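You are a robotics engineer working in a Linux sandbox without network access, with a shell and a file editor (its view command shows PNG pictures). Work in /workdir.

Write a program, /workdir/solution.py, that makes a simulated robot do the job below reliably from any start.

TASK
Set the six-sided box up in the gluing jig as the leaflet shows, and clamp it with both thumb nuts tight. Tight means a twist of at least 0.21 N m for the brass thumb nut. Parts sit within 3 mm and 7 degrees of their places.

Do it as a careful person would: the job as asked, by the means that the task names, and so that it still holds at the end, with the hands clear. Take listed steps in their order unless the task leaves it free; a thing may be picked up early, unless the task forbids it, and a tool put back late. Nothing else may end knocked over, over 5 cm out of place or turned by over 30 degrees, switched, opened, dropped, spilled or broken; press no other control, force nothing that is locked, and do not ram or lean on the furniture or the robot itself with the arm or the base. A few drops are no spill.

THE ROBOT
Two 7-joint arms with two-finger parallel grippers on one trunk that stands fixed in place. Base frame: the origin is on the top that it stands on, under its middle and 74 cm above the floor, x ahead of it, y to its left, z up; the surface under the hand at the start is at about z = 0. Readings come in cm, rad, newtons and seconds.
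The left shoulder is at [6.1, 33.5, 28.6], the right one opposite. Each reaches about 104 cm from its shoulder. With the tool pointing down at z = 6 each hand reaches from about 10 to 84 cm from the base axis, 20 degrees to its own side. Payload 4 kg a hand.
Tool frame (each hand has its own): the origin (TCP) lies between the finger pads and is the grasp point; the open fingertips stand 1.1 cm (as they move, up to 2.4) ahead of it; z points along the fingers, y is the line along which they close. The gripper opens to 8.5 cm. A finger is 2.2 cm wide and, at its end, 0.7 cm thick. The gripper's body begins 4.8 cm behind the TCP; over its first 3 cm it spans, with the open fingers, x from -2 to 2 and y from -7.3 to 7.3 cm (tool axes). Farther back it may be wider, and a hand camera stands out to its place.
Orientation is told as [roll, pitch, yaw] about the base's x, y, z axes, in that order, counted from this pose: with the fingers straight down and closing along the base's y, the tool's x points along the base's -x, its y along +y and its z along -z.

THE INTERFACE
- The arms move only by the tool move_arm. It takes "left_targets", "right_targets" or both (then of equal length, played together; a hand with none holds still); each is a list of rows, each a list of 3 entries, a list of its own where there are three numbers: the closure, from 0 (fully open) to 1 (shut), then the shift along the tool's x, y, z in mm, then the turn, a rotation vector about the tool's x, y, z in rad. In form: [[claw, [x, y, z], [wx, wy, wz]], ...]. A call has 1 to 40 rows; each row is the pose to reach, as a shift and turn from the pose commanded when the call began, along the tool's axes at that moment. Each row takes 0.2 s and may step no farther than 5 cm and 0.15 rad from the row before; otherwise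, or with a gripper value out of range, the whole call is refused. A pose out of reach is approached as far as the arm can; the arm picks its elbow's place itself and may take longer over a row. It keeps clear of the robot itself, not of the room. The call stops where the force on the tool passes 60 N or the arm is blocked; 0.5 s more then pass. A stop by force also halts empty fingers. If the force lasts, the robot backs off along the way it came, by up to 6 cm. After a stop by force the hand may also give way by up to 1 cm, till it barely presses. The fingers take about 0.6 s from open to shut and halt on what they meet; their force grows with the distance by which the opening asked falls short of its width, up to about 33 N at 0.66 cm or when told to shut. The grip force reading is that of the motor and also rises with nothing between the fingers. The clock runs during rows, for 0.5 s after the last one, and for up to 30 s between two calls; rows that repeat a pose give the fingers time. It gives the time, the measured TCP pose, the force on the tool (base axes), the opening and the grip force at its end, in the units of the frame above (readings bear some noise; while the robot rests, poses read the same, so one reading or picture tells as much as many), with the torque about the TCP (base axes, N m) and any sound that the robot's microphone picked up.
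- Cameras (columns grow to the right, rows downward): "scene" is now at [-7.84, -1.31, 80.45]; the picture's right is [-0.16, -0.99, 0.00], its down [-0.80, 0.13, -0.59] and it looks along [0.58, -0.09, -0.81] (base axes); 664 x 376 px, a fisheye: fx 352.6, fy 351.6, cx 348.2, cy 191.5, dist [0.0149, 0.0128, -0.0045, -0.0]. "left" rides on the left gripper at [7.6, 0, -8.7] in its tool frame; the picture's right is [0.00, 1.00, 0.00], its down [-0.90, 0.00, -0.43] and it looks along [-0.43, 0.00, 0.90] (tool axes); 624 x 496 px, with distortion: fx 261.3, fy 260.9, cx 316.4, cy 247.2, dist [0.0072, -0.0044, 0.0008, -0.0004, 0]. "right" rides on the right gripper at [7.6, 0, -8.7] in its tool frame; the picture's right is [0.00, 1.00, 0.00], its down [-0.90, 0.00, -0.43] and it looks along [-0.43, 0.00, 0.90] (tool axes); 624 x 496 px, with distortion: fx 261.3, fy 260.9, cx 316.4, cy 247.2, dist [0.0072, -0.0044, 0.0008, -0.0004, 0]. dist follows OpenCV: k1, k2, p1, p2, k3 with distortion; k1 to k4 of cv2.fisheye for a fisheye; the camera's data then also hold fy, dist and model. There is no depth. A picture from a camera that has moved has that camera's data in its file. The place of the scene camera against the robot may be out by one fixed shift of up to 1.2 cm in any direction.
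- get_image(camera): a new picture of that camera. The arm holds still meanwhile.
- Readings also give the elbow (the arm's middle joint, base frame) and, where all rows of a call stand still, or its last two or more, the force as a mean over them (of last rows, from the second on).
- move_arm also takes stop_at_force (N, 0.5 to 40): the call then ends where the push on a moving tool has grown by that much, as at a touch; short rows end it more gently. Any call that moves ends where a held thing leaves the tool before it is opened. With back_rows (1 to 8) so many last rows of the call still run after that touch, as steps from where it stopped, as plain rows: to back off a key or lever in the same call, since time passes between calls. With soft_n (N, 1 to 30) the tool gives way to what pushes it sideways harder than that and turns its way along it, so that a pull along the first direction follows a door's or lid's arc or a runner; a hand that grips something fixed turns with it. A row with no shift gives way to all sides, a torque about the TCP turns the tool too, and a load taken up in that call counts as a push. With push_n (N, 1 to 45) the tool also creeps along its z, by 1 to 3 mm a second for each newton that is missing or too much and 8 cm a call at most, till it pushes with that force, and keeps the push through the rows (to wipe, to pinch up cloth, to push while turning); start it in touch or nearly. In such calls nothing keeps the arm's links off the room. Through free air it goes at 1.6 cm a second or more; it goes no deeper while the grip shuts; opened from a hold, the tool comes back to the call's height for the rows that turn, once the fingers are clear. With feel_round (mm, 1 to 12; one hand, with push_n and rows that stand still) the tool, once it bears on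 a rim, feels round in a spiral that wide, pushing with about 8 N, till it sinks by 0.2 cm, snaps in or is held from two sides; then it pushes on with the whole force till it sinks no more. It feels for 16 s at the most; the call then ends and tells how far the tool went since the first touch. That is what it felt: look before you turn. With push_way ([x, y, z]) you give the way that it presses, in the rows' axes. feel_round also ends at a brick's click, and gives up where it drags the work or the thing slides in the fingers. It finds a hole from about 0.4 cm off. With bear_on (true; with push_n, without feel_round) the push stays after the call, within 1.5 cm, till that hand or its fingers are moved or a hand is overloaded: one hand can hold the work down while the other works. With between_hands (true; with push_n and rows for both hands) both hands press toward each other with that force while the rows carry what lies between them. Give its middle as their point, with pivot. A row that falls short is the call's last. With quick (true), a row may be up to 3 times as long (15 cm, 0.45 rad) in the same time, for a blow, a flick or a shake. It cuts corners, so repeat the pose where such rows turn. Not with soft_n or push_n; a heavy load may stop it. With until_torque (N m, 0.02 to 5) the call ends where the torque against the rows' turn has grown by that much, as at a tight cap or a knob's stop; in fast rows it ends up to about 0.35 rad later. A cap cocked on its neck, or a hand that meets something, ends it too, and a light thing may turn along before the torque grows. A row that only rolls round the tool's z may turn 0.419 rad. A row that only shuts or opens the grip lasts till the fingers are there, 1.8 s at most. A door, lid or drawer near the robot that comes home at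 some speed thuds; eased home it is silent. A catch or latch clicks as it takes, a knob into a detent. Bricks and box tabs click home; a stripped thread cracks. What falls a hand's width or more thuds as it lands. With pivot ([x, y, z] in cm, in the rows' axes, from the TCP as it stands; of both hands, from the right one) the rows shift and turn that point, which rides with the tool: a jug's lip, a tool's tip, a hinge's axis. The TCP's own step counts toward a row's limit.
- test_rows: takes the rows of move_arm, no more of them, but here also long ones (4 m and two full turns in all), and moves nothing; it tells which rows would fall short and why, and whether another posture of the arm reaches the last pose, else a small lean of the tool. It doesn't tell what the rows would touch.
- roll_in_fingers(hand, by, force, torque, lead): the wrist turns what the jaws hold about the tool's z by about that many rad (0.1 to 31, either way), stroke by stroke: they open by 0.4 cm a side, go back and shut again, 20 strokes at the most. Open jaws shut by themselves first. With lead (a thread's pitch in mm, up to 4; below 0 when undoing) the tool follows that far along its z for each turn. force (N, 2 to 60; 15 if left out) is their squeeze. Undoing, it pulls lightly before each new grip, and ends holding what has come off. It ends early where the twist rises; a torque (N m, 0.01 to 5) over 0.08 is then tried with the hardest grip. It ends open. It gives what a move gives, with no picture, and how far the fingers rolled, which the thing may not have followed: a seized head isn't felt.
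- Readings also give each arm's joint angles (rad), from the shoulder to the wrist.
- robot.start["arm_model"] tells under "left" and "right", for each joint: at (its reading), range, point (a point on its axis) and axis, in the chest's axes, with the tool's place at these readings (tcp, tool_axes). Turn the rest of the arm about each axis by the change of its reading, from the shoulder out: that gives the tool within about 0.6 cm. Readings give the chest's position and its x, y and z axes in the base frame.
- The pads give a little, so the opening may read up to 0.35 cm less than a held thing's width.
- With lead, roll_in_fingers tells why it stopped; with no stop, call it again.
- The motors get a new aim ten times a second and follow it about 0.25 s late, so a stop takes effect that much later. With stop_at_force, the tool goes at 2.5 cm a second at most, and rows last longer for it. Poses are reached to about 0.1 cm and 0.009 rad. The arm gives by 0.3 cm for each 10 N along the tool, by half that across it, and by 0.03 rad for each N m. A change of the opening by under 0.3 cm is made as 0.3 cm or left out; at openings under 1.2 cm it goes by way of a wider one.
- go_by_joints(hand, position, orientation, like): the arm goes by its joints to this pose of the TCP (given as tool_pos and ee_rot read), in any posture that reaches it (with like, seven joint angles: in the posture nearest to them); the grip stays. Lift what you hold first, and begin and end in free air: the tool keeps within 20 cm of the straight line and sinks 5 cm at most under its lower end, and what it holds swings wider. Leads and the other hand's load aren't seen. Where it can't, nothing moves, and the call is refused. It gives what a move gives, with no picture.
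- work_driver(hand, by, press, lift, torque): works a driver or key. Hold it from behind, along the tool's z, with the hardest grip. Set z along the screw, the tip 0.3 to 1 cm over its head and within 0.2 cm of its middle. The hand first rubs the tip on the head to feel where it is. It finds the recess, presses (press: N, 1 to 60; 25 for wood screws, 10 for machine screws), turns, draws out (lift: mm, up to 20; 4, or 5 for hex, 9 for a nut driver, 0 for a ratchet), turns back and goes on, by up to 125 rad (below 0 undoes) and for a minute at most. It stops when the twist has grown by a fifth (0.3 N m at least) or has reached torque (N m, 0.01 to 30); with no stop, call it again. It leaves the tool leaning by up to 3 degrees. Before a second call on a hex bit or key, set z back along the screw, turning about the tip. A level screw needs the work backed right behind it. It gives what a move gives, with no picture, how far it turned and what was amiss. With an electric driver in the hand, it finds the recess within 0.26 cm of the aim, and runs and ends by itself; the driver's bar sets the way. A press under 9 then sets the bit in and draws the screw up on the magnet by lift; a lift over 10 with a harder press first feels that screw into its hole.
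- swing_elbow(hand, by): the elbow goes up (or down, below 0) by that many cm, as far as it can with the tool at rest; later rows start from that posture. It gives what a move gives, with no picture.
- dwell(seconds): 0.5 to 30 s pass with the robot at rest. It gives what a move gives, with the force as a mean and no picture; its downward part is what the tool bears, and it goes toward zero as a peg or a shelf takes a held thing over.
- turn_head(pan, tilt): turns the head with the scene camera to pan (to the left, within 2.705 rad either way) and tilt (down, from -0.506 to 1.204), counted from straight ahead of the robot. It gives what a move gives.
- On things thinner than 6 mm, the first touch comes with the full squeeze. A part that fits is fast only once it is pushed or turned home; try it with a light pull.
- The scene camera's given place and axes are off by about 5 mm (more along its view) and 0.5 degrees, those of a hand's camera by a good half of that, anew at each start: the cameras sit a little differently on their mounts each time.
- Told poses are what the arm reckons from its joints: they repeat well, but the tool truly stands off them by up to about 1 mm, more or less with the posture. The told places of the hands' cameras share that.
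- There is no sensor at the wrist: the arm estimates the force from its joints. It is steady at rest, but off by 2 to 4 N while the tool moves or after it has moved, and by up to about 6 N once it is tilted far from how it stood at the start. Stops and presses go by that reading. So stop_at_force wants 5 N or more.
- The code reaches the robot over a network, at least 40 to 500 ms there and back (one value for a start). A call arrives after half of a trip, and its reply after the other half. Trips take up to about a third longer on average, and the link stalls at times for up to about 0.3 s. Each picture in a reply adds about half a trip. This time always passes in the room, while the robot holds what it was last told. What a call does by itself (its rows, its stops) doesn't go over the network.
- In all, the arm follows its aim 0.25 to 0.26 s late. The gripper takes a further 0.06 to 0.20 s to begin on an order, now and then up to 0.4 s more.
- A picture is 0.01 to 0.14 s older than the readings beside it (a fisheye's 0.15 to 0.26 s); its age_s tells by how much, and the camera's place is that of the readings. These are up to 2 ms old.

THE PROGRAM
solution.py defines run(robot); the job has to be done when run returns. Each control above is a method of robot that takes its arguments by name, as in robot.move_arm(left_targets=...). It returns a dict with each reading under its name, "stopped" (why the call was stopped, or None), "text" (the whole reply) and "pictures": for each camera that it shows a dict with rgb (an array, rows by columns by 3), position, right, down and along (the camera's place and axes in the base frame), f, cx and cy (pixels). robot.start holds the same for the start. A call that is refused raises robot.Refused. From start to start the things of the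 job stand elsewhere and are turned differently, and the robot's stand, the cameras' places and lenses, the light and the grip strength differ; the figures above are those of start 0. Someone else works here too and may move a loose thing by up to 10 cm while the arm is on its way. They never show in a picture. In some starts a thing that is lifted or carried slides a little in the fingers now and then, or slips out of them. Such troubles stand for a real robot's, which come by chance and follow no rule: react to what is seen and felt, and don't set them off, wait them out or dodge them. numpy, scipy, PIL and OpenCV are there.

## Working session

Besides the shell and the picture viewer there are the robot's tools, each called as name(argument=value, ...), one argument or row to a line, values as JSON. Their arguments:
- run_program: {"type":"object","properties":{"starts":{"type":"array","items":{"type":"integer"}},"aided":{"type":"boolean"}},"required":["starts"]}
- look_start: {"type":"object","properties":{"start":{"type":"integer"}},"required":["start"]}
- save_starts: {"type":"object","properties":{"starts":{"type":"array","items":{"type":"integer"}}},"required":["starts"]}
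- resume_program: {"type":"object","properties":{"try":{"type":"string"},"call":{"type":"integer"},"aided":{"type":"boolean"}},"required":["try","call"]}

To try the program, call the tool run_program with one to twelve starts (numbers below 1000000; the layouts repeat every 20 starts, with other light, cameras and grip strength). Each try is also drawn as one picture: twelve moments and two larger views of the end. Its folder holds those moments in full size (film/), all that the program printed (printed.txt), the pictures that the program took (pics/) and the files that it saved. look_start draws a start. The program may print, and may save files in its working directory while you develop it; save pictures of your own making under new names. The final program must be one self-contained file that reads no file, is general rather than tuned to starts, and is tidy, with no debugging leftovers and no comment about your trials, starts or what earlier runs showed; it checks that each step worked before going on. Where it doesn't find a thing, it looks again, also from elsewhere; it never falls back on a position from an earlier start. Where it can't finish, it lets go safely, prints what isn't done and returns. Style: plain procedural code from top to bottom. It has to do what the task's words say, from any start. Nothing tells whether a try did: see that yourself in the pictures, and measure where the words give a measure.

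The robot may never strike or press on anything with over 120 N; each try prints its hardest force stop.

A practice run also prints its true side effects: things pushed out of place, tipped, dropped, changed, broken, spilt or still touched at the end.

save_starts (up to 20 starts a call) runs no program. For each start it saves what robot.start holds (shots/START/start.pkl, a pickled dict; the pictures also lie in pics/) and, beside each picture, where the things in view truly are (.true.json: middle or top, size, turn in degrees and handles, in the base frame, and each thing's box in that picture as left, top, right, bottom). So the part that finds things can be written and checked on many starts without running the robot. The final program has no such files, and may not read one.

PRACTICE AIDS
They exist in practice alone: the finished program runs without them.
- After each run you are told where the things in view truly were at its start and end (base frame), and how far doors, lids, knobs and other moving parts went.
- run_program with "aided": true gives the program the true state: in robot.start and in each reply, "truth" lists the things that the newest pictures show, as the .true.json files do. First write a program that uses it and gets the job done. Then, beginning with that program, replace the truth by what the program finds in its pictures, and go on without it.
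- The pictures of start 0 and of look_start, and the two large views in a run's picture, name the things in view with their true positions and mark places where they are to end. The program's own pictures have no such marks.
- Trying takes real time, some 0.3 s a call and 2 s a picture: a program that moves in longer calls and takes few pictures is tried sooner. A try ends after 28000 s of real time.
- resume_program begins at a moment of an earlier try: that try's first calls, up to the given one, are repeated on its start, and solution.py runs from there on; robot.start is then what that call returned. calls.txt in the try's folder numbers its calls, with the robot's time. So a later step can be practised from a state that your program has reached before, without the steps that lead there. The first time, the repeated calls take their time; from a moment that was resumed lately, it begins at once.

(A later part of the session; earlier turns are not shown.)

```bash
cd /workdir && cat src/e_move.py src/f_job.py
```

```text
# ---------------------------------------------------------------- choosing a grip

def grip_at(point, heading, lean, depth, width, cost=0.0):
    """A way to hold a part: the tool's pose in the part's frame, with the point that deep between the fingertips."""
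    return {"tool": tool_at(*point, heading, lean) @ frame(z=depth - fingertip(width)), "width": width,
            "cost": cost + abs(lean) / 20}


def low_grip(x, heading, lean, width, foot, cost=0.0):
    """A grip whose lowest finger corner stands at a given height."""
    return grip_at((x, 0, foot + 1.1 * abs(np.sin(np.radians(lean)))), heading, lean, 0, width, cost)


LEANS = (0, 10, -10, 20, -20, 30, -30, 40, -40, 48, -48)
# The grips with which a part can be set in the jig.
GRIPS = {
    "wall": [low_grip(x, heading, lean, 0.3, foot, abs(x) / 3 + 4 * (foot - 2.2))
             for x in (0, -1.4, 1.4) for heading in (0, 180) for lean in LEANS[:7] for foot in (2.2, 2.6)],
    "block": [grip_at((-0.45, 0, 4.5), heading, lean, 0.9, 2.6) for heading in (0, 180) for lean in LEANS[:9]],
    "board": [dict(one, tool=frame(z=0.15, yaw=side, roll=-90) @ one["tool"], cost=one["cost"] + abs(side) / 30)
              for one in (grip_at((0, 0, 4.5), heading, lean, 1.0, 0.3, abs(lean) / 5)
                          for heading in (0, 180) for lean in LEANS[:5]) for side in (0, 60, -60)],
    "pad": [low_grip(0, heading, lean, 3.55, 1.2) for heading in range(0, 360, 30) for lean in LEANS[:5]],
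    "bar": [low_grip(x, heading, lean, 2.6, 0.25, abs(x) / 1.5)
            for x in (0, -1.5, 1.5, -3, 3) for heading in (0, 180) for lean in LEANS[:7]],
    "nut": [low_grip(0, heading, 0, 2.95, 0.35) for heading in range(0, 360, 30)],
}
# Further grips, good enough to move a part to another place on the bench.
SHIFTING_GRIPS = {
    "block": [grip_at((-0.5, 0, 4.3), heading, lean, 1.2, width, cost) for lean in LEANS
              for heading, width, cost in ((0, 2.6, 0), (180, 2.6, 0), (90, 2.8, 0.5), (270, 2.8, 0.5))],
    "pad": [low_grip(0, heading, lean, 3.55, 1.2) for heading in range(0, 360, 30) for lean in LEANS[:9]],
    "bar": [low_grip(x, heading, lean, 2.6, 0.25, abs(x) / 1.5)
            for x in (0, -2.5, 2.5, -5, 5) for heading in (0, 180) for lean in LEANS],
    "nut": [low_grip(0, heading, lean, 2.95, 0.3) for heading in range(0, 360, 30) for lean in LEANS],
}
SYMMETRIES = {
    "wall": [frame(), frame(yaw=180)],
    "block": [frame()],
    "board": [frame(yaw=yaw) @ side for yaw in range(0, 360, 60) for side in (frame(), frame(z=0.3, roll=180))],
    "pad": [frame(yaw=yaw) for yaw in range(0, 360, 60)],
    "bar": [frame(), frame(yaw=180)],
    "nut": [frame(), frame(yaw=180)],
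}
SPARE = 1.4         # how much wider than a part the fingers open around it
TAPS = (0, 0), (1, 0), (-1, 0), (2, 0), (-2, 0), (0.7, 1.3), (-0.7, -1.3), (-0.7, 1.3), (0.7, -1.3)
HOVER = 7.0         # how high over its grip the hand takes its last look


def reach_cost(hand, pose, width, boxes):
    """What speaks against coming straight down to a pose, or None where it can't be done."""
    if pose[2, 2] > -0.55:
        return None
    low = posture(hand, pose)
    high = None if low is None else posture(hand, raised(pose, HOVER))
    if high is None or np.abs(low - high).max() > 0.7:
        return None
    least = min(clearance(hand, raised(pose, lift), width + SPARE, boxes, low if lift == 0 else None)
                for lift in (0, 1.5, 3, 5, HOVER))
    if least < 0.1 or arms_apart(hand, pose, low) < 1:
        return None
    return 6 * max(0, 0.9 - least) + 3 * max(0, abs(low[6]) - 2.3) + 0.05 * abs(low[6] - joints(hand)[6])


def plan(hand, parts, goals, grips):
    """The best part to take, the grip to take it with and the goal to bring it to, or None."""
    best, arrivals = None, {}
    for grip in sorted(grips, key=lambda one: one["cost"]):
        if best and grip["cost"] > best["cost"]:
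            break
        for part in parts:
            pose = part @ grip["tool"]
            cost = None if abs(pose[2, 1]) > 0.3 else reach_cost(hand, pose, grip["width"], obstacles(without=part))
            if cost is None:
                continue
            for number, goal in enumerate(goals):
                key = id(grip), number
                if key not in arrivals:
                    arrivals[key] = reach_cost(hand, goal @ grip["tool"], grip["width"], obstacles())
                if arrivals[key] is not None and (best is None or grip["cost"] + cost + arrivals[key] < best["cost"]):
                    best = {"cost": grip["cost"] + cost + arrivals[key], "part": part, "grip": grip, "goal": goal}
    return best


def free_places(kind):
    """Yields, place by place, the poses in which a part could stand free on the bench within easy reach."""
    hand, boxes = HAND[kind], obstacles()
    shoulder = moved(inv(STATE[hand]["jig"]), STATE["chest"] + STATE["model"][hand]["point"][1])
    places = grid(np.arange(-20, 25, 4), np.arange(-52, 40, 4))
    ease = np.abs(norm(places[:, :2] - shoulder[:2], axis=1) - 42) + 0.3 * np.abs(places[:, 1] - shoulder[1])
    for place in places[np.argsort(ease)]:
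        poses = [frame(*place, yaw=yaw) for yaw in range(0, 360, 30)]
        poses = [pose for pose in poses if distance(skin(placed(pose, BOXES[kind]), 1.5), boxes).min() > 2.5]
        if poses:
            yield poses


def plan_shift(kind, goals):
    """A way to move a part to a place from which it can be brought to one of the goals, or None."""
    for poses in itertools.islice(free_places(kind), 6):
        handy = [pose for pose in poses if plan(HAND[kind], [pose], goals, GRIPS[kind])]
        for hand in (HAND[kind], OTHER[HAND[kind]]):
            move = plan(hand, STATE["loose"][kind], handy, SHIFTING_GRIPS[kind])
            if move:
                return dict(move, hand=hand)
    return None


# ---------------------------------------------------------------- picking up and setting down

def forget(kind, part):
    STATE["loose"][kind] = [one for one in STATE["loose"][kind] if one is not part]


def look_again(views, kind, part):
    """The pose of a loose part in close pictures, or None if it is no longer about there."""
    shifts, guesses = grid(span(0.6, 0.1), span(0.6, 0.1)), []
    for turn in (0, -4, 4):
        guess = frame(*part[:3, 3], yaw=turn) @ frame(*-part[:3, 3]) @ part
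        scores = sum(scan(view, thinned(EDGES[kind]), guess, shifts) for view in views)
        guesses.append(frame(*shifts[scores.argmax()]) @ guess)
    pose, support, _ = max((fit(views, EDGES[kind], guess, ON_BENCH, obstacles(without=part), TINT[kind])
                            for guess in [part] + guesses), key=lambda one: one[1])
    return pose if support > 0.5 else None


def pick(hand, kind, part, grip):
    """Looks at a part from close by, grips it and lifts it. Tells whether it is in the hand."""
    above, views = raised(part @ grip["tool"], HOVER), []
    set_opening(hand, 8.5)
    if grip["width"] < 1:
        facing = np.degrees(np.arctan2(above[1, 1], above[0, 1]))
        pose = sighting(hand, middle_of(kind, part), 21, (facing, facing + 180), (10, 0, 20, -25, -40), 20)
        if pose is not None and travel(hand, pose):
            views.append(look(hand))
    arrived = travel(hand, above)
    if arrived:
        views.append(look(hand))
    found = look_again(views, kind, part) if arrived else None
    forget(kind, part)
    if found is None:
        return False
    pose = found @ grip["tool"]
    set_opening(hand, grip["width"] + SPARE)
    if slide(hand, raised(pose, HOVER - 2)) or slide(hand, pose, 0.5, stop_at_force=10):
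        slide(hand, raised(pose, HOVER))
        return False
    set_opening(hand, 0)
    offset = (inv(pose) @ tool(hand))[:3, 3] * [1, 0, 1]
    STATE[hand]["load"] = {"kind": kind, "width": grip["width"], "grip": frame(*-offset) @ inv(grip["tool"])}
    if not still_held(hand):
        let_go(hand)
        return False
    slide(hand, raised(pose, 2), 0.7)
    slide(hand, raised(pose, HOVER))
    return still_held(hand)


def find_in_fingers(hand, view):
    """The held part's pose as a picture shows it, where it may have slid in the fingers, or None."""
    load, own = STATE[hand]["load"], view["hand"] == hand
    edges, tint, at = EDGES[load["kind"]], TINT[load["kind"]], tool_of(view) if own else tool(hand)
    pivot, expected = at @ frame(z=1.5), at @ load["grip"]
    if own and load["width"] < 1:
        pose, support, _ = fit([view], edges, expected, (0.08, 0.05, 0.03, 0, 0.8, 0), (), tint, pivot)
        return pose if support > 0.5 else None
    slack = 0.3, 0.05, 0.3, 0, 3, 6 if load["kind"] == "pad" else 0
    cover = [] if own else placed(at, swollen(fingers(0.3), 0.15))
    pose, support, _ = fit([view], edges, expected, slack, cover, tint, pivot)
    if support < 0.8:
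        tilted = [pivot @ frame(pitch=tilt) @ inv(pivot) @ expected for tilt in span(24, 2)]
        for _, guess in best_match(view, edges, tilted, grid(span(1.2, 0.1), [0], span(1.6, 0.1)) @ at[:3, :3].T)[:3]:
            other, better, _ = fit([view], edges, guess, slack, cover, tint, pivot)
            if better > support + 0.04:
                pose, support = other, better
    return pose if support > 0.5 else None


def measure_grip(hand, view):
    """Takes over the grip that a picture shows. The other hand's picture counts only for a plain slide."""
    load, pose = STATE[hand]["load"], find_in_fingers(hand, view)
    if pose is None:
        return False
    if view["hand"] == hand:
        load["grip"] = inv(tool_of(view)) @ pose
        return True
    grip = inv(tool(hand)) @ pose
    grip[1, 3] = load["grip"][1, 3]
    off = gap(grip, load["grip"])
    if off[0] > 0.3 or off[1] > 2:
        load["grip"] = grip
    return True


def jig_in(view):
    """Where a close picture shows the jig, which takes up the arm's small errors in this posture."""
    load = STATE[view["hand"]]["load"]
    cover = obstacles() + placed(tool_of(view) @ load["grip"], BOXES[load["kind"]])
    pose, support, _ = fit([view], JIG_EDGES, np.eye(4), (0.1, 0.1, 0, 0, 0, 0.2), cover, reaches=(3, 2, 1.5))
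    return pose if support > 0.5 else np.eye(4)


def holding(hand, part):
    """The tool's pose that brings the held part to a pose."""
    return part @ inv(STATE[hand]["load"]["grip"])


def short_of(hand, goal):
    """How far the held part stands above its goal."""
    return tool(hand)[2, 3] - holding(hand, goal)[2, 3]


def let_go(hand, rise=HOVER):
    load, STATE[hand]["load"] = STATE[hand]["load"], None
    set_opening(hand, load["width"] + SPARE)
    slide(hand, raised(aim(hand), rise))


def set_down(hand, goal):
    """Carries the held part to a free place, lowers it till it touches and lets go. Tells whether that worked."""
    kind = STATE[hand]["load"]["kind"]
    if not travel(hand, holding(hand, raised(goal, 4))):
        return False
    measure_grip(hand, look(hand))
    slide(hand, holding(hand, raised(goal, 1.5)), 0.5, stop_at_force=10)
    slide(hand, holding(hand, raised(goal, -0.3)), 0.15, stop_at_force=7)
    if not still_held(hand):
        return False
    let_go(hand)
    STATE["loose"][kind].append(goal)
    return True


def lower_into(hand, goal, outward, entry):
    """Brings the held part down beside its seat, in to the entry and then home. Tells whether it felt home.

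    Where it meets the seat's rim, it is lifted and tried a little to the side.
    """
    thin = STATE[hand]["load"]["width"] < 1
    above = holding(hand, raised(goal, entry + 0.3))
    beside = frame(*outward) @ above
    if slide(hand, raised(beside, 1.2), 1.0, stop_at_force=10) or slide(hand, beside, 0.4, stop_at_force=10):
        return False
    for tap in np.array(TAPS) * ((0.13, 0.06) if thin else (0.17, 0.17)):
        top = frame(*goal[:2, :2] @ tap) @ above
        slide(hand, top, 0.15, stop_at_force=10)
        before = entry + 0.6
        while 0.22 < short_of(hand, goal) < before - 0.2:
            before, here = short_of(hand, goal), aim(hand)
            first, home = raised(here, -min(before, 0.6)), raised(top, -entry - 0.42)
            play(hand, line(here, first, 0.07) + line(first, home, 0.16), stop_at_force=7 if thin else 10)
            if thin:
                break
        if not still_held(hand):
            return False
        if short_of(hand, goal) < max(0.35, 0.42 * entry):
            return True
        slide(hand, top, 0.3)
    return False


# ---------------------------------------------------------------- the leaflet's steps

# How far above its seat a part begins to enter it.
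ENTRY = {"wall": 1.4, "block": 3.4, "pad": 0.7, "bar": 2.3, "nut": 0.3}
LEAD, THREAD_START, TIGHT = 0.125, 0.8, 0.35
BOARD_SIDE, BOARD_SLOPE = 30, 52


def watch(hand):
    """Sets a hand where its camera sees, from the side, what the other holds over the jig."""
    side = 1 if hand == "right" else -1
    pose = sighting(hand, (0, 0, 15), 32, side * np.array([90, 100, 110]), (-30,), 38)
    if gap(tool(hand), pose)[0] > 1:
        park(OTHER[hand])
        set_opening(hand, 8.5)
        return travel(hand, pose)
    return True


def check_seat(view, kind, seat, within=0.42):
    """The part's pose if the picture shows it in its seat, else None."""
    slack = (0.2, 0.2, within * 0.4, 2, 2, 0 if kind == "nut" else 4)
    pose, support, _ = fit([view], EDGES[kind], seat, slack, obstacles(without=seat), TINT[kind])
    off = norm(middle_of(kind, pose) - middle_of(kind, seat)), gap(pose, seat)[1]
    return pose if support > 0.5 and off[0] < within and off[1] < 6 else None


def fetch(kind, goals):
    """Gets a loose part into the hand with a grip that suits one of the goals. Gives that goal, or None."""
    hand = HAND[kind]
    move = plan(hand, STATE["loose"][kind], goals, GRIPS[kind])
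    if move is None and kind in SHIFTING_GRIPS:
        move = plan_shift(kind, goals)
        if move is None or not park(OTHER[move["hand"]]):
            return None
        if not pick(move["hand"], kind, move["part"], move["grip"]) or not set_down(move["hand"], move["goal"]):
            return None
        park(OTHER[hand])
        move = plan(hand, STATE["loose"][kind], goals, GRIPS[kind])
    return move["goal"] if move and pick(hand, kind, move["part"], move["grip"]) else None


def insert(hand, goal):
    """Measures the grip over the seat and lowers the held part in, several times if need be. Tells whether it is in."""
    kind = STATE[hand]["load"]["kind"]
    in_ring = kind in ("wall", "block")
    outward = 0.45 * goal[:3, 3] * [1, 1, 0] / norm(goal[:2, 3]) if in_ring else np.zeros(3)
    for _ in range(4):
        if not travel(hand, holding(hand, frame(*outward) @ raised(goal, HOVER if in_ring else 5))):
            return False
        if kind == "wall":
            measure_grip(hand, look(OTHER[hand]))
        view = look(hand)
        measure_grip(hand, view)
        there = jig_in(view) @ goal
        if lower_into(hand, there, outward, ENTRY[kind]) and (kind != "nut" or start_thread(hand)):
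            return True
        slide(hand, raised(aim(hand), ENTRY[kind] + 2 - short_of(hand, goal)), 0.7)
        if not still_held(hand):
            return False
    return False


def set_part(kind, number):
    """One try at bringing a loose part to a seat. Tells whether it sits there."""
    hand, seat = HAND[kind], SEATS[kind][number]
    goal = fetch(kind, [seat @ turn for turn in SYMMETRIES[kind]])
    if goal is None or not insert(hand, goal):
        return False
    let_go(hand)
    set_opening(hand, 8.5)
    found = check_seat(look(hand), kind, goal)
    if found is not None:
        STATE["seated"][kind][number] = found
    return found is not None


def with_wrist_at(hand, poses, angle):
    """Of several poses of the tool, the one that the last joint takes nearest to an angle."""
    postures = [posture(hand, pose) for pose in poses]
    return int(np.argmin([99 if angles is None else abs(angles[6] - angle) for angles in postures]))


def start_thread(hand):
    """Turns the held nut onto its thread under a light push. Tells whether it then stands a light pull."""
    start = aim(hand) @ STATE[hand]["load"]["grip"]
    turns = np.linspace(0, min(4.5, joints(hand)[6] + 2.4), 36)[1:]
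    play(hand, [holding(hand, raised(start, -LEAD * turn / (2 * np.pi)) @ frame(yaw=-np.degrees(turn)))
                for turn in turns])
    here, level = aim(hand), tool(hand)[2, 3]
    play(hand, line(here, raised(here, 0.9), 0.08), stop_at_force=7)
    if tool(hand)[2, 3] > level + 0.45:
        return False
    slide(hand, raised(here, 0.1), 0.2)
    return True


def set_nut(number):
    """One try at starting a loose nut on its stud. Tells whether it is on the thread."""
    hand, seat = HAND["nut"], raised(SEATS["nut"][number], THREAD_START)
    if fetch("nut", [seat @ turn for turn in SYMMETRIES["nut"]]) is None:
        return False
    goals = [seat @ frame(yaw=yaw) for yaw in range(0, 360, 30)]
    if not insert(hand, goals[with_wrist_at(hand, [holding(hand, goal) for goal in goals], 2)]):
        return False
    let_go(hand, 4)
    STATE["seated"]["nut"][number] = seat
    return True


def tighten(number):
    """Rolls a nut down its stud till the twist has risen twice running. Tells whether it is then tight on the bar."""
    hand, seat, grip = HAND["nut"], SEATS["nut"][number], GRIPS["nut"][0]
    poses = [seat @ frame(yaw=yaw) @ grip["tool"] for yaw in range(0, 360, 30)]
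    pose, rises = poses[with_wrist_at(hand, poses, 1.2)], 0
    for _ in range(8):
        if not travel(hand, raised(pose, 5)):
            return False
        set_opening(hand, 8.5)
        found = check_seat(look(hand), "nut", STATE["seated"]["nut"][number], 0.6)
        if found is None:
            return False
        STATE["seated"]["nut"][number] = frame(*seat[:2, 3], found[2, 3])
        height = found[2, 3] - seat[2, 3]
        if rises >= 2:
            return height < 0.3
        set_opening(hand, grip["width"] + SPARE)
        if slide(hand, frame(*(found - seat)[:2, 3], max(height, 0.05)) @ pose, 0.5, stop_at_force=10):
            return False
        while rises < 2 and "twist" in (
                command("roll_in_fingers", hand=hand, by=14, force=15, torque=TIGHT, lead=10 * LEAD) or ""):
            rises += 1
        STATE[hand].update(aim=None, astray=True)
        set_opening(hand, grip["width"] + SPARE)
        slide(hand, raised(aim(hand), 4))
    return False


def board_leaning(slope, foot):
    """The board's pose as it leans at a slope on the far wall, with its foot that far from the jig's middle."""
    return frame(yaw=BOARD_SIDE) @ frame(-foot, 0, WALL_TOP, pitch=-slope) @ frame(5.3, yaw=90)


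def lay_board():
    """Stands the board on the far wall and lowers it like a lid on the lower finger."""
    hand, start = HAND["board"], board_leaning(BOARD_SLOPE, 5.05)
    goal = fetch("board", [start @ turn for turn in SYMMETRIES["board"]])
    if goal is None:
        return False
    for _ in range(3):
        if not travel(hand, holding(hand, raised(goal, 5))):
            return False
        measure_grip(hand, look(OTHER[hand]))
        slide(hand, holding(hand, raised(goal, 1.5)), 0.5, stop_at_force=10)
        slide(hand, holding(hand, raised(goal, 0.03)), 0.2, stop_at_force=7)
        if short_of(hand, goal) < 0.3:
            break
    else:
        return False
    STATE[hand]["load"], opening = None, 2.4
    set_opening(hand, opening)
    side, pose = frame(yaw=BOARD_SIDE), aim(hand)
    lower = -np.sign(pose[2, 1])
    poses = []
    for share in np.linspace(0, 1, 36)[1:]:
        slope = np.radians(np.interp(share, [0, 1], [BOARD_SLOPE - 6, 4.5]))
        edge = moved(side, (10.6 * np.cos(slope) - np.interp(share, [0, 1], [5.1, 5.33]), 0, WALL_TOP + 10.6 * np.sin(slope)))
        rest = np.array([0, lower * opening / 2, fingertip(opening) - np.interp(share, [0, 1], [1.7, 0.3])])
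        poses.append(frame(*edge - moved(pose, rest)) @ pose)
    play(hand, line(pose, poses[0], 0.3) + poses, stop_at_force=10)
    slide(hand, frame(*moved(side, (1.5, 0, 0))) @ aim(hand), 0.2)
    slide(hand, raised(aim(hand), HOVER))
    set_opening(hand, 8.5)
    travel(hand, sighting(hand, (0, 0, 6), 20, (120, 150, 180, 90)))
    found = check_seat(look(hand), "board", SEATS["board"][0])
    if found is not None:
        STATE["seated"]["board"][0] = found
    return found is not None


def set_up():
    """Finds the jig and calibrates both cameras on it. Tells whether that worked."""
    for hand in OTHER:
        pose = tool_at(32, 36 if hand == "left" else -36, 33, 180)
        jump(hand, pose, posture(hand, pose))
    jig = find_jig("left")
    if jig is None:
        return False
    for hand in OTHER:
        STATE[hand]["jig"] = jig
    STATE["fixed"] = JIG_BOXES + ROOM_BOXES + placed(frame(16), LEAFLET_BOXES)
    if not (calibrate("left") and park("left") and calibrate("right")):
        return False
    STATE["fixed"] = JIG_BOXES + ROOM_BOXES + find_leaflet("right")
    return True


def do_step(kind):
    hand = HAND[kind]
    kinds = [one for one in SEATS if HAND[one] == hand and len(STATE["seated"][one]) < len(SEATS[one])]
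    for number in range(len(SEATS[kind])):
        for attempt in range(3):
            if number in STATE["seated"][kind]:
                break
            if attempt or not STATE["loose"][kind]:
                survey(hand, kinds)
            if kind in ("wall", "board"):
                watch(OTHER[hand])
            else:
                park(OTHER[hand])
            if not (lay_board() if kind == "board" else set_nut(number) if kind == "nut" else set_part(kind, number)):
                if any(STATE[one]["load"] for one in OTHER):
                    look("left")
                    look("right")
                    return False
        if number not in STATE["seated"][kind] or (kind == "nut" and not tighten(number)):
            return False
    return True


def run(robot):
    begin(robot)
    if not set_up():
        print("Not done: the jig was not found.")
        return
    for kind in SEATS:
        if not do_step(kind):
            print("Not done:", kind)
            return
    tighten(0)
    park("right")
```

```bash
cd /workdir && cat src/dev.py build.sh dv.py ed.py lo.sh t3.py; ls; ls runs
```

```text
# ---- dev only
import pickle, time, os
np.set_printoptions(precision=2, suppress=True, linewidth=200)
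DEV = {"calls": 0, "log": [], "npic": 0, "t0": time.process_time(), "truth": {}}
def _p6(T):
    e = Rotation.from_matrix(T[:3, :3]).as_euler("xyz", degrees=True)
    return "(%.2f %.2f %.2f | %.1f %.1f %.1f)" % (*T[:3, 3], *e)
def _say(*a):
    with open("log.txt", "a") as f: print("[%d %.0fs]" % (DEV["calls"], STATE["reading"]["time"]), *a, file=f)
def _snap():
    return {k: v for k, v in STATE.items() if k != "robot"}
def _wrap(name, show):
    inner = globals()[name]
    def outer(*a, **k):
        out = inner(*a, **k)
        text = show(out, *a, **k)
        if text: _say(name, text)
        return out
    globals()[name] = outer
def _truth(r):
    for t in r.get("truth") or []:
        pass
    if r.get("truth"): DEV["truth"] = r["truth"]
_command = command
def command(control, **arguments):
    out = _command(control, **arguments)
    if not (out or "").startswith("refused"): DEV["calls"] += 1
    r = STATE["reading"]
    h = arguments.get("hand") or ("left" if "left_targets" in arguments else "right")
    DEV["log"].append((DEV["calls"], control, {k: v for k, v in arguments.items() if "targets" not in k}, r["time"], h, _p6(tool(h)), r[h + "_force"], r[h + "_width"], np.round(r[h + "_joint angles"], 2).tolist(), out))
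    extra = [l for l in r["text"].split("\n") if l != out and not l.startswith(("time", "left_", "right_", "chest", "head", "left joints", "right joints", "truth"))]
    if out or extra: _say(control, h, _p6(tool(h)), r[h + "_force"], r[h + "_ft_torque"], r[h + "_width"], (out or "").replace("stopped in ", "").replace("the force on the tool changed by as much as was asked", "touch")[:60], extra or "")
    return out
def look(hand):
    r = STATE["robot"].get_image(camera=hand)
    DEV["calls"] += 1; DEV["npic"] += 1
    _truth(r)
    v = as_view(hand, r["pictures"][hand], reading(hand, "width"))
    v["n"] = DEV["npic"]
    for h in OTHER:
        if STATE[h]["load"] and r.get("truth"):
            k = STATE[h]["load"]["kind"]
            at = STATE[h]["jig"] @ tool(h) @ STATE[h]["load"]["grip"]
            mid = middle_of(k, at)
            t = min(r["truth"], key=lambda t: norm(np.array(t["centre"]) - mid))
            _say("TRUE held", t["name"], "off in part axes", (np.array(t["centre"]) - mid) @ at[:3, :3], "tilt", t["tilt"], "yaw", t["yaw"], "believed", _p6(at))
    pic = {k: x for k, x in r["pictures"][hand].items() if k != "rgb"}
    DEV.setdefault("views", []).append(pickle.dumps((v["n"], hand, pic, reading(hand, "width"), _snap(), r.get("truth"))))
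    return v
_fit = fit
def fit(views, edges, pose, *a, **k):
    out = _fit(views, edges, pose, *a, **k)
    DEV["last"] = (views[0].get("n"), out[1], out[0], pose)
    return out
def _last(): return "pic %s support %.2f at %s" % (DEV["last"][0], DEV["last"][1], _p6(DEV["last"][2]))
_wrap("find_jig", lambda o, h: _last())
_wrap("find_leaflet", lambda o, h: _last())
_wrap("calibrate", lambda o, h: "%s %s %s jig %s mount %s" % (h, o, _last(), _p6(STATE[h]["jig"]), _p6(STATE[h]["mount_error"])))
_wrap("spot", lambda o, v, kind, *a: "pic %s %s %s" % (v.get("n"), kind, " ".join("%.2f%s" % (s, _p6(p)) for s, p in o)) if o else "")
_wrap("plan_shift", lambda o, kind, *a: "%s %s cost %.1f goal %s" % (kind, o["hand"], o["cost"], _p6(o["goal"])) if o else kind + " NONE")
_wrap("insert", lambda o, h, g: "%s" % o)
_wrap("set_down", lambda o, h, g: "%s" % o)
_wrap("tighten", lambda o, n: "%s" % o)
_wrap("look_again", lambda o, v, kind, part: "%s %s -> %s moved %.2f %.1f" % (kind, _last(), _p6(o), *gap(part, o)) if o is not None else "NONE " + _last())
_wrap("pick", lambda o, h, kind, part, grip: "%s %s %s width %.2f part %s grip %s" % (h, kind, o, reading(h, "width"), _p6(part), _p6(grip["tool"] @ DOWN)))
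_wrap("travel", lambda o, h, p: "" if o else "FAILED %s to %s" % (h, _p6(p)))
_wrap("lower_into", lambda o, h, goal, *a: "%s off %s force %s" % (o, _p6(inv(goal) @ tool(h) @ STATE[h]["load"]["grip"]), reading(h, "force")))
_wrap("start_thread", lambda o, h: "%s %s %s" % (o, _p6(tool(h)), reading(h, "force")))
_wrap("check_seat", lambda o, v, kind, seat, *a: "%s %s %s off %s" % (kind, o is not None, _last(), _p6(inv(seat) @ DEV["last"][2])))
_measure = measure_grip
def measure_grip(hand, view):
    before = STATE[hand]["load"]["grip"]
    out = _measure(hand, view)
    _say("measure_grip", view["hand"], out, "pic", view.get("n"), "support %.2f" % DEV["last"][1], "change in part frame", _p6(inv(before) @ STATE[hand]["load"]["grip"]))
    return out
_wrap("jig_in", lambda o, v: _last())
def _marked(name):
    inner = globals()[name]
    def outer(*a):
        DEV.setdefault("marks", {})[DEV["calls"]] = pickle.dumps(_snap())
        _say("MARK", name, *[x for x in a if isinstance(x, (str, int))])
        return inner(*a)
    globals()[name] = outer
for _n in ("set_part", "set_nut", "lay_board", "do_step", "tighten"): _marked(_n)
RESUME = None
def _resume(robot):
    import glob
    marks = pickle.load(open("/workdir/runs/%s/dev.pkl" % RESUME[0], "rb"))["marks"]
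    STATE.clear(); STATE.update(pickle.loads(marks[RESUME[1]]), robot=robot)
    DEV["calls"] = RESUME[1]
_run = run
def run(robot):
    global begin, set_up
    if RESUME:
        begin, set_up = _resume, lambda: True
    try:
        _run(robot)
    finally:
        _say("cpu %.0f" % (time.process_time() - DEV["t0"]))
        pickle.dump({k: DEV.get(k) for k in ("log", "views", "marks")}, open("dev.pkl", "wb"))
def from_view(robot, run, n):
    import glob
    dev = pickle.load(open(glob.glob("/workdir/runs/%03d_*/dev.pkl" % run)[0], "rb"))
    STATE.clear(); STATE.update(pickle.loads(dev["views"][n-1])[4], robot=robot)
def _dump():
    pickle.dump({k: DEV.get(k) for k in ("log", "views", "marks")}, open("dev.pkl", "wb"))
#!/bin/sh
# build.sh            plain
# build.sh dev [run call]
cd /workdir/src; cat [a-h]_*.py > ../solution.py
if [ -n "$1" ]; then cat dev.py >> ../solution.py; fi
if [ -n "$3" ]; then echo "RESUME = (\"$2\", $3)" >> ../solution.py; fi
if [ -n "$4" ]; then cat $4 >> ../solution.py; fi
cd ..; python3 -m py_compile solution.py
import pickle, glob, sys, os, json
import numpy as np, cv2
from PIL import Image
import importlib.util
src = "".join(open(f).read() for f in sorted(glob.glob("/workdir/src/[a-h]_*.py")))
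import tempfile; _d=tempfile.mkdtemp(); open(_d+"/plain.py","w").write(src)
sys.path.insert(0,_d)
import plain as S
from plain import *
np.set_printoptions(precision=2, suppress=True, linewidth=200)
def p6(T):
    e = Rotation.from_matrix(T[:3, :3]).as_euler("xyz", degrees=True)
    return "(%.2f %.2f %.2f | %.1f %.1f %.1f)" % (*T[:3, 3], *e)
def P(x,y,z,r,p,w): return frame(x,y,z,w,p,r)
_cache={}
def rundir(run):
    return sorted(glob.glob("/workdir/runs/%03d_*"%run))[0] if isinstance(run,int) else run
def load(run):
    if run not in _cache:
        d=rundir(run)
        dev=pickle.load(open(d+"/dev.pkl","rb"))
        pics=[f for f in sorted(glob.glob(d+"/pics/*.png"), key=lambda f:int(os.path.basename(f).split("_")[0])) if not os.path.basename(f).startswith("000")]
        _cache[run]=(dev,pics)
    return _cache[run]
def getview(run,n):
    dev,pics=load(run)
    k,hand,pic,w,snap,truth=pickle.loads(dev["views"][n-1])
    STATE.clear(); STATE.update(snap)
    off=len(pics)-len(dev["views"])
    pic=dict(pic); pic["rgb"]=np.array(Image.open(pics[n-1+max(off,0)]).convert("RGB"))
    v=as_view(hand,pic,w); v["n"]=n; v["rgb"]=pic["rgb"]; v["truth"]=truth
    return v
def draw(v,items,scale=3,crop=None,pad=40,raw=False):
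    """items: (edges or kind, pose, colour)"""
    im=cv2.resize(v["rgb"],None,fx=scale,fy=scale,interpolation=cv2.INTER_CUBIC)
    allp=[]
    for e,pose,c in items:
        e=EDGES[e] if isinstance(e,str) else e
        rows=turned(inv(eye(v))@pose,e)
        px,ac,shown=in_sight(v,rows[:,:3],rows); shown&=~hidden(np.zeros(3),rows[:,:3],v["fingers"])
        allp.append(px)
        if not raw:
            for p in px[shown]:
                cv2.circle(im,(int((p[0]+.5)*scale),int((p[1]+.5)*scale)),1,c,-1)
    if crop is None and allp:
        a=np.vstack(allp); lo=np.maximum(a.min(0)-pad,0); hi=np.minimum(a.max(0)+pad,v["rgb"].shape[1::-1])
        crop=(*lo,*hi)
    if crop is not None and crop!="all":
        x0,y0,x1,y1=[int(c*scale) for c in crop]; im=im[y0:y1,x0:x1]
    im=np.ascontiguousarray(im)
    cv2.putText(im,str(v["n"]),(4,16),0,0.6,(255,255,0),2)
    return im
def sheet(ims,cols=3,name="/workdir/v/a.png"):
    h=max(i.shape[0] for i in ims); w=max(i.shape[1] for i in ims)
    rows=(len(ims)+cols-1)//cols
    out=np.zeros((rows*h,min(cols,len(ims))*w,3),np.uint8)
    for k,i in enumerate(ims):
        out[k//cols*h:k//cols*h+i.shape[0],k%cols*w:k%cols*w+i.shape[1]]=i
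    Image.fromarray(out).save(name)
G,R,B=(0,255,0),(255,0,255),(0,200,255)
def sub(path, old, new, cnt=1):
    s=open("/workdir/src/"+path).read()
    assert old in s, (path, old)
    open("/workdir/src/"+path,"w").write(s.replace(old,new,cnt))
#!/bin/sh
# lo.sh run_start from to [exclude]
awk -v a=$2 -v b=$3 '{n=substr($1,2)+0; if(n>=a&&n<=b)print}' runs/$1/log.txt | grep -vE "jig_in|${4:-XXXX}" | sed 's/change in part frame/chg/; s/off in part axes/off/; s/small wall board/wall/; s/red corner block/block/; s/ believed.*//; s/ [0-9]*s\]/]/; s/move_arm/mv/; s/(\(left\|right\) hand): //; s/support/sup/; s/\. The.*//; s/-0\.0\b/0/g; s/\b0\.0\b/0/g' | cut -c1-165
import sys,pickle,types,time,glob,json
from dv import *
NAME={'small wall board':'wall','red corner block':'block','six-sided bottom board':'board','pressing pad':'pad','green clamp bar':'bar','brass thumb nut':'nut'}
def truth(s):
    seen={}
    for f in glob.glob(f'shots/{s}/pics/*.true.json'):
        for t in json.load(open(f))['things']: seen[(t['name'],tuple(t['centre']))]=t
    b=[t for t in seen.values() if t['name'].startswith('six')][0]['centre']; J=frame(b[0]+4,b[1]-33.5)
    L={k:[] for k in SEATS}
    for t in seen.values():
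        k=NAME.get(t['name'])
        if not k: continue
        T=inv(J)@frame(*t['centre'][:2],yaw=t['yaw'])
        L[k].append(T@{'wall':frame(z=.6),'block':frame(.52),'pad':frame(yaw=30),'board':frame(z=5.9,yaw=90,roll=90)@frame(z=-.15)}.get(k,frame()))
    return J,L
def setup(s):
    d=pickle.load(open(f'shots/{s}/start.pkl','rb')); begin(types.SimpleNamespace(start=d))
    J,L=truth(s)
    for h in OTHER: STATE[h]['jig']=J
    STATE['fixed']=JIG_BOXES+ROOM_BOXES+placed(frame(16,{18:7,4:-2,6:-2,15:-2,9:2,14:2}.get(s,0)),LEAFLET_BOXES)
    for k in L: STATE['loose'][k]=L[k]
    return J,L
def put(h,pose):
    told=STATE[h]['jig']@pose; r=STATE['reading']=dict(STATE['reading'])
    r[h+'_tool_pos']=told[:3,3]; r[h+'_ee_rot']=Rotation.from_matrix((told@DOWN)[:3,:3]).as_euler('xyz'); r[h+'_joint angles']=posture(h,pose); STATE[h]['aim']=None
def stand(h,watching):
    side=1 if h=='left' else -1
    put(h,sighting(h,(0,0,15),32,-side*np.array([90,100,110]),(-30,),38) if watching else inv(STATE[h]['jig'])@tool_at(32,36*side,33,180))
    put(OTHER[h],inv(STATE[h]['jig'])@tool_at(32,-36*side,33,180))
if __name__=="__main__":
  for s in map(int,sys.argv[1:]):
    J,L=setup(s); t=time.time(); txt=""
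    for kind in SEATS:
        txt+=" "+kind+":"
        for n,seat in enumerate(SEATS[kind]):
            if not STATE['loose'][kind]: txt+=" ?"; continue
            st=board_leaning(BOARD_SLOPE,5.05) if kind=="board" else seat
            h=HAND[kind]; goals=[st@u for u in SYMMETRIES[kind]]
            stand(OTHER[h], kind in("wall","board"))
            m=plan(h,STATE['loose'][kind],goals,GRIPS[kind])
            if m is None:
                m=plan_shift(kind,goals) if kind in SHIFTING_GRIPS else None
                p=m['part'] if m else STATE['loose'][kind][0]; txt+=" %s(%.0f,%.0f,%.0f)"%("S%s%.1f"%(m['hand'][0],m['cost']) if m else "XXX",*(J@p)[:2,3],np.degrees(np.arctan2(p[1,0],p[0,0])))
            else:
                p=m['part']; txt+=" %.1f"%m['cost']
            forget(kind,p); STATE['seated'][kind][n]=seat
    print(s,"(%.0f,%.0f)"%tuple(J[:2,3]),txt,"t=%.0f"%(time.time()-t),flush=True)
__pycache__
build.sh
dv.py
ed.py
exp1.py
jigfit.npy
lg.py
lib0.py
lib1.py
lo.sh
m1.py
m2.py
m3.py
m4.py
m5.py
m6.py
m7.py
ml.npy
mont.py
pics
runs
shapefit.py
shots
showtruth.py
solution.py
src
src_v1
src_v2
start0
t1.py
t2.py
t3.py
v
vis0.py
x.py
002_start0
003_start0
004_start0
005_start0
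006_start0
007_start0
008_start0
009_start0
010_start0
011_start0
012_start0
013_start1
013_start2
013_start4
013_start8
014_start1
014_start11
014_start13
014_start15
014_start16
014_start17
014_start18
014_start2
014_start4
014_start5
014_start7
014_start9
015_start16
015_start2
015_start23
015_start26
015_start30
015_start32
015_start34
015_start39
015_start4
015_start5
015_start7
015_start9
```

View /workdir/start0/pics/000_scene.png

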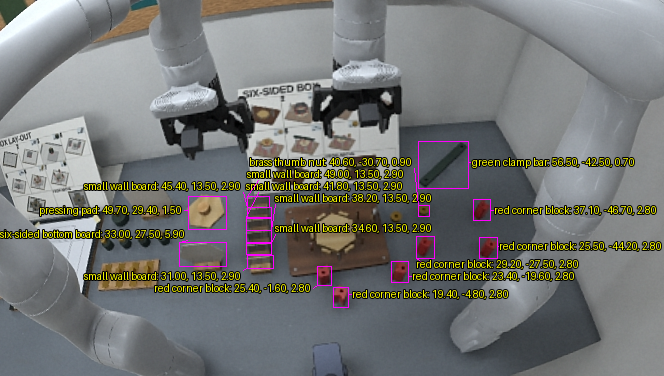

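```bash
cd /workdir && sed -n '/^def feel_for_seat/,$p' src_v2/e_move.py; sed -n '/^def insert/,/^def set_part/p' src_v2/f_job.py; ./lo.sh 015_start23 330 700 "TRUE|spot" | tail -90
```

```text
def insert(hand, goal):
    """Measures the grip over the seat and lowers the held part in, several times if need be. Tells whether it is in."""
    kind = STATE[hand]["load"]["kind"]
    in_ring = kind in ("wall", "block")
    outward = 0.45 * goal[:3, 3] * [1, 1, 0] / norm(goal[:2, 3]) if in_ring else np.zeros(3)
    for _ in range(4):
        if not travel(hand, holding(hand, frame(*outward) @ raised(goal, HOVER if in_ring else 5))):
            return False
        if kind == "wall":
            measure_grip(hand, look(OTHER[hand]))
        view = look(hand)
        measure_grip(hand, view)
        there = jig_in(view) @ goal
        if lower_into(hand, there, outward, ENTRY[kind]) and (kind != "nut" or start_thread(hand)):
            return True
        slide(hand, raised(aim(hand), ENTRY[kind] + 2 - short_of(hand, goal)), 0.7)
        if not still_held(hand):
            return False
    return False


def set_part(kind, number):
[337] check_seat board True pic 68 sup 1.00 at (0.01 -0.04 5.77 | 0 -0.2 0) off (0.01 -0.04 0.07 | 0 -0.2 0)
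[337] MARK do_step pad
[338] MARK set_part pad 0
[340] look_again pad pic 69 sup 0.74 at (11.89 32.86 -0.08 | -0.4 0 -1.0) -> (11.88 32.83 -0.09 | -0.3 0.1 -2.0) moved 0.07 0.6
[346] pick left pad True width 3.57 part (11.88 32.79 -0.03 | -0.3 0.2 -1.4) grip (0.00 0.00 3.52 | 0 0 180.0)
[348] measure_grip left True pic 70 sup 0.74 chg (0.05 -0.01 -0.03 | 0 0.1 0.5)
[352] lower_into True off (0.01 0.03 -0.08 | 0.1 0.2 0.1) force [-1.9, -1.3, 0.2]
[352] insert True
[356] check_seat pad True pic 71 sup 0.85 at (-0.02 0.02 5.87 | 0.1 -0.3 -59.8) off (-0.03 -0.00 -0.13 | 0.1 -0.3 0.2)
[356] MARK do_step bar
[358] MARK set_part bar 0
[360] look_again bar pic 72 sup 0.27 at (0.06 -39.09 -0.01 | 0.1 0.1 -178.9) -> (-0.02 -39.67 -0.03 | 0 0.3 177.7) moved 0.04 0.2
[366] pick right bar True width 2.61 part (-0.00 -39.64 -0.01 | 0 0.1 177.7) grip (-1.92 0.00 2.81 | 0 -10.0 0)
[369] measure_grip right True pic 73 sup 0.57 chg (-0.03 -0.01 -0.01 | 0 -0.1 0)
[373] lower_into True off (-0.05 0.03 0.08 | 0.3 0 0.2) force [-1.8, 0.4, 1.3]
[373] insert True
[377] check_seat bar True pic 74 sup 0.68 at (0.02 0.01 8.97 | -0.2 0.5 -90.0) off (-0.01 0.02 0.07 | -0.2 0.5 0)
[377] MARK do_step nut
[377] MARK set_nut 0
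[379] look_again nut pic 75 sup 0.76 at (-2.56 -26.91 0.00 | 0 0 1.7) -> (-2.56 -26.90 -0.00 | 0 0 -9.7) moved 0.01 7.7
[385] pick right nut True width 2.79 part (-2.57 -26.92 0.00 | 0 0 -2.0) grip (0.00 0.00 2.73 | 0 0 -120.0)
[388] measure_grip right True pic 76 sup 0.54 chg (0.05 0.05 0.05 | 0.5 -0.3 0)
[392] lower_into True off (0.09 -0.03 0.10 | 0.1 -0.3 0.1) force [0.6, 3.3, 1.7]
[394] mv right (-0.05 -9.71 13.65 | 179.9 0.8 -99.9) [0.4, -0.4, -0.3] [0.06, -0.11, 0.07] 2.76 row 6 touch; the commanded pose now lies on th 
[395] start_thread True (-0.05 -9.71 13.65 | 179.9 0.8 -99.9) [-0.3, 1.8, -0.4]
[395] insert True
[397] MARK tighten 0
[401] check_seat nut True pic 77 sup 0.92 at (0.02 -9.80 10.84 | 0 -0.2 0) off (0.02 0.00 -0.16 | 0 -0.2 0)
[404] roll_in_fingers right (-0.02 -9.74 13.18 | 180.0 -0.5 -172.1) [-0.4, -0.9, -1.0] [-0.12, -0.22, -0.15] 4.41  ['fingers rolled: 13.998', 'strokes: 5']
[405] travel FAILED right to (0.00 -9.80 17.93 | 180.0 0 90.0)
[405] tighten False
[405] cpu 53
```

```bash
cd /workdir && grep -n "def " src_v2/e_move.py; grep -n "def " src_v1/e_move.py; sed -n '/^def feel_for/,/^def lower_into/p;/^def lower_into/,$p' src_v1/e_move.py; grep -n "feel_for_seat" -A32 runs/015_start23/solution.py 2>/dev/null | head -90; ls runs/015_start23
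```

```text
5:def grip_at(point, heading, lean, depth, width, cost=0.0):
11:def low_grip(x, heading, lean, width, foot, cost=0.0):
52:def reach_cost(hand, pose, width, boxes):
67:def plan(hand, parts, goals, grips):
87:def free_places(kind):
100:def plan_shift(kind, goals):
113:def forget(kind, part):
117:def look_again(views, kind, part):
129:def pick(hand, kind, part, grip):
161:def find_in_fingers(hand, view):
181:def measure_grip(hand, view):
197:def jig_in(view):
205:def holding(hand, part):
210:def short_of(hand, goal):
215:def let_go(hand, rise=HOVER):
221:def set_down(hand, goal):
236:def lower_into(hand, goal, outward, entry):
5:def grip_at(point, heading, lean, depth, width):
11:def low_grip(x, heading, lean, width, foot):
40:def reach_cost(hand, pose, width, boxes):
52:def plan(kind, parts, goals, grips):
77:def forget(kind, part):
81:def look_again(view, kind, part):
90:def pick(kind, part, grip):
119:def watch_pose():
124:def measure_grip(hand, view):
152:def jig_in(view):
160:def holding(hand, part):
165:def short_of(hand, goal):
170:def let_go(hand, rise=HOVER):
176:def feel_for_seat(hand, goal, breadth):
194:def lower_into(hand, goal, outward, entry, breadth):
def feel_for_seat(hand, goal, breadth):
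    """Presses the held part lightly on the rim that stopped it and rubs it round till it sinks. Tells whether it did."""
    level, pressed = tool(hand)[2, 3], raised(aim(hand), -0.2)
    slide(hand, pressed, 0.1)
    level = min(level, tool(hand)[2, 3] + 0.04)
    for half_turn in range(8):
        turns = np.linspace(half_turn, half_turn + 1, 5 + half_turn)[1:] - 0.5
        reach = 0.06 + 0.04 * turns
        offsets = np.c_[reach * np.sin(np.pi * turns), breadth * reach * np.cos(np.pi * turns)] @ goal[:2, :2].T
        if play(hand, [frame(*offset) @ pressed for offset in offsets]):
            return False
        if tool(hand)[2, 3] < level - 0.13:
            slide(hand, frame(*(tool(hand) - aim(hand))[:2, 3]) @ aim(hand))
            return True
    slide(hand, raised(pressed, 0.2))
    return False


def lower_into(hand, goal, outward, entry, breadth):
def lower_into(hand, goal, outward, entry, breadth):
    """Brings the held part down beside its seat, in to the entry and then home. Tells whether it got there."""
    above = holding(hand, raised(goal, entry + 0.3))
    beside = frame(*0.45 * outward) @ above
    if slide(hand, raised(beside, 1.2), 1.0, stop_at_force=10) or \
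            play(hand, line(aim(hand), beside, 0.4) + line(beside, above, 0.15), stop_at_force=10):
        return False
    for _ in range(4):
        here, depth = aim(hand), aim(hand)[2, 3] - holding(hand, goal)[2, 3] + 0.12
        first = raised(here, -min(depth, 0.55))
        play(hand, line(here, first, 0.08) + line(first, raised(here, -depth), 0.16), stop_at_force=7)
        if not still_held(hand):
            return False
        if short_of(hand, goal) < 0.22:
            return True
        if not feel_for_seat(hand, goal, breadth):
            return False
    return False
calls.txt
dev.pkl
film
film.png
log.txt
pics
printed.txt
solution.py
```

```bash
cd /workdir && sed -n '/^def feel_for_seat/,/^# ------.*leaflet/p' solution.py
```

```text
(no output)
```

```bash
cd /workdir && cat runs/015_start23/solution.py | sed -n '/^def lower_into/,/^# ------.*leaflet/p'; for s in 2 4 5 7 9 16 23 26 30 34 39; do echo == $s; grep -c "lower_into True" runs/015_start$s/log.txt; grep -c "lower_into False" runs/015_start$s/log.txt; done; sed -n '/^def feel_for_seat/,/^# ------.*leaflet/p' runs/014_start2/solution.py
```

```text
def lower_into(hand, goal, outward, entry):
    """Brings the held part down beside its seat, in to the entry and then home. Tells whether it felt home.

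    Where it meets the seat's rim, it is lifted and tried a little to the side.
    """
    thin = STATE[hand]["load"]["width"] < 1
    above = holding(hand, raised(goal, entry + 0.3))
    beside = frame(*outward) @ above
    if slide(hand, raised(beside, 1.2), 1.0, stop_at_force=10) or slide(hand, beside, 0.4, stop_at_force=10):
        return False
    for tap in np.array(TAPS) * ((0.13, 0.06) if thin else (0.17, 0.17)):
        top = frame(*goal[:2, :2] @ tap) @ above
        slide(hand, top, 0.15, stop_at_force=10)
        before = entry + 0.6
        while 0.22 < short_of(hand, goal) < before - 0.2:
            before, here = short_of(hand, goal), aim(hand)
            first, home = raised(here, -min(before, 0.6)), raised(top, -entry - 0.42)
            play(hand, line(here, first, 0.07) + line(first, home, 0.16), stop_at_force=7 if thin else 10)
            if thin:
                break
        if not still_held(hand):
            return False
        if short_of(hand, goal) < max(0.35, 0.42 * entry):
            return True
        slide(hand, top, 0.3)
    return False


# ---------------------------------------------------------------- the leaflet's steps
== 2
11
0
== 4
13
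1
== 5
3
4
== 7
7
4
== 9
11
5
== 16
5
4
== 23
15
0
== 26
12
1
== 30
9
0
== 34
3
4
== 39
5
8
def feel_for_seat(hand, goal, breadth):
    """Presses the held part lightly on what stopped it and rubs it round till it sinks. Tells whether it did."""
    centre = aim(hand)
    slide(hand, raised(centre, -0.2), 0.1)
    level = tool(hand)[2, 3]
    pressed = raised(centre, min(-0.2, level - 0.22 - centre[2, 3]))
    for half_turn in range(9):
        turns = np.linspace(half_turn, half_turn + 1, 5 + half_turn)[1:] - 0.5
        reach = 0.06 + 0.04 * turns
        offsets = np.c_[reach * np.sin(np.pi * turns), breadth * reach * np.cos(np.pi * turns)] @ goal[:2, :2].T
        if play(hand, [frame(*offset) @ pressed for offset in offsets]):
            return False
        if tool(hand)[2, 3] < level - 0.12:
            slide(hand, frame(*(tool(hand) - aim(hand))[:2, 3]) @ aim(hand))
            return True
    slide(hand, centre)
    return False


def lower_into(hand, goal, outward, entry):
    """Brings the held part down beside its seat, in to the entry and then home. Tells whether it felt home."""
    thin = STATE[hand]["load"]["width"] < 1
    above = holding(hand, raised(goal, entry + 0.3))
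    beside = frame(*outward) @ above
    if slide(hand, raised(beside, 1.2), 1.0, stop_at_force=10) or \
            play(hand, line(aim(hand), beside, 0.4) + line(beside, above, 0.15), stop_at_force=10):
        return False
    for _ in range(4):
        here, depth = aim(hand), aim(hand)[2, 3] - holding(hand, goal)[2, 3] + 0.12
        first = raised(here, -min(depth, 0.55))
        play(hand, line(here, first, 0.08) + line(first, raised(here, -depth), 0.16), stop_at_force=7 if thin else 10)
        if not still_held(hand):
            return False
        if short_of(hand, goal) < 0.22:
            return True
        if short_of(hand, goal) < entry - 0.5 and seen_home(hand, goal):
            return True
        if not feel_for_seat(hand, goal, 0.5 if thin else 1):
            return False
    return False


def seen_home(hand, goal):
    """Whether the hand's camera shows the held part down in its seat rather than anywhere above it."""
    view, kind = look(hand), STATE[hand]["load"]["kind"]
    cover = obstacles()
    fits = [fit([view], EDGES[kind], raised(goal, lift), (0.1, 0.1, 0.1, 1, 1, 1), cover, TINT[kind], reaches=(2, 1.5))
            for lift in np.arange(0, 2.2, 0.3)]
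    return max(fits, key=lambda one: one[1])[0][2, 3] < goal[2, 3] + 0.3


# ---------------------------------------------------------------- the leaflet's steps
```

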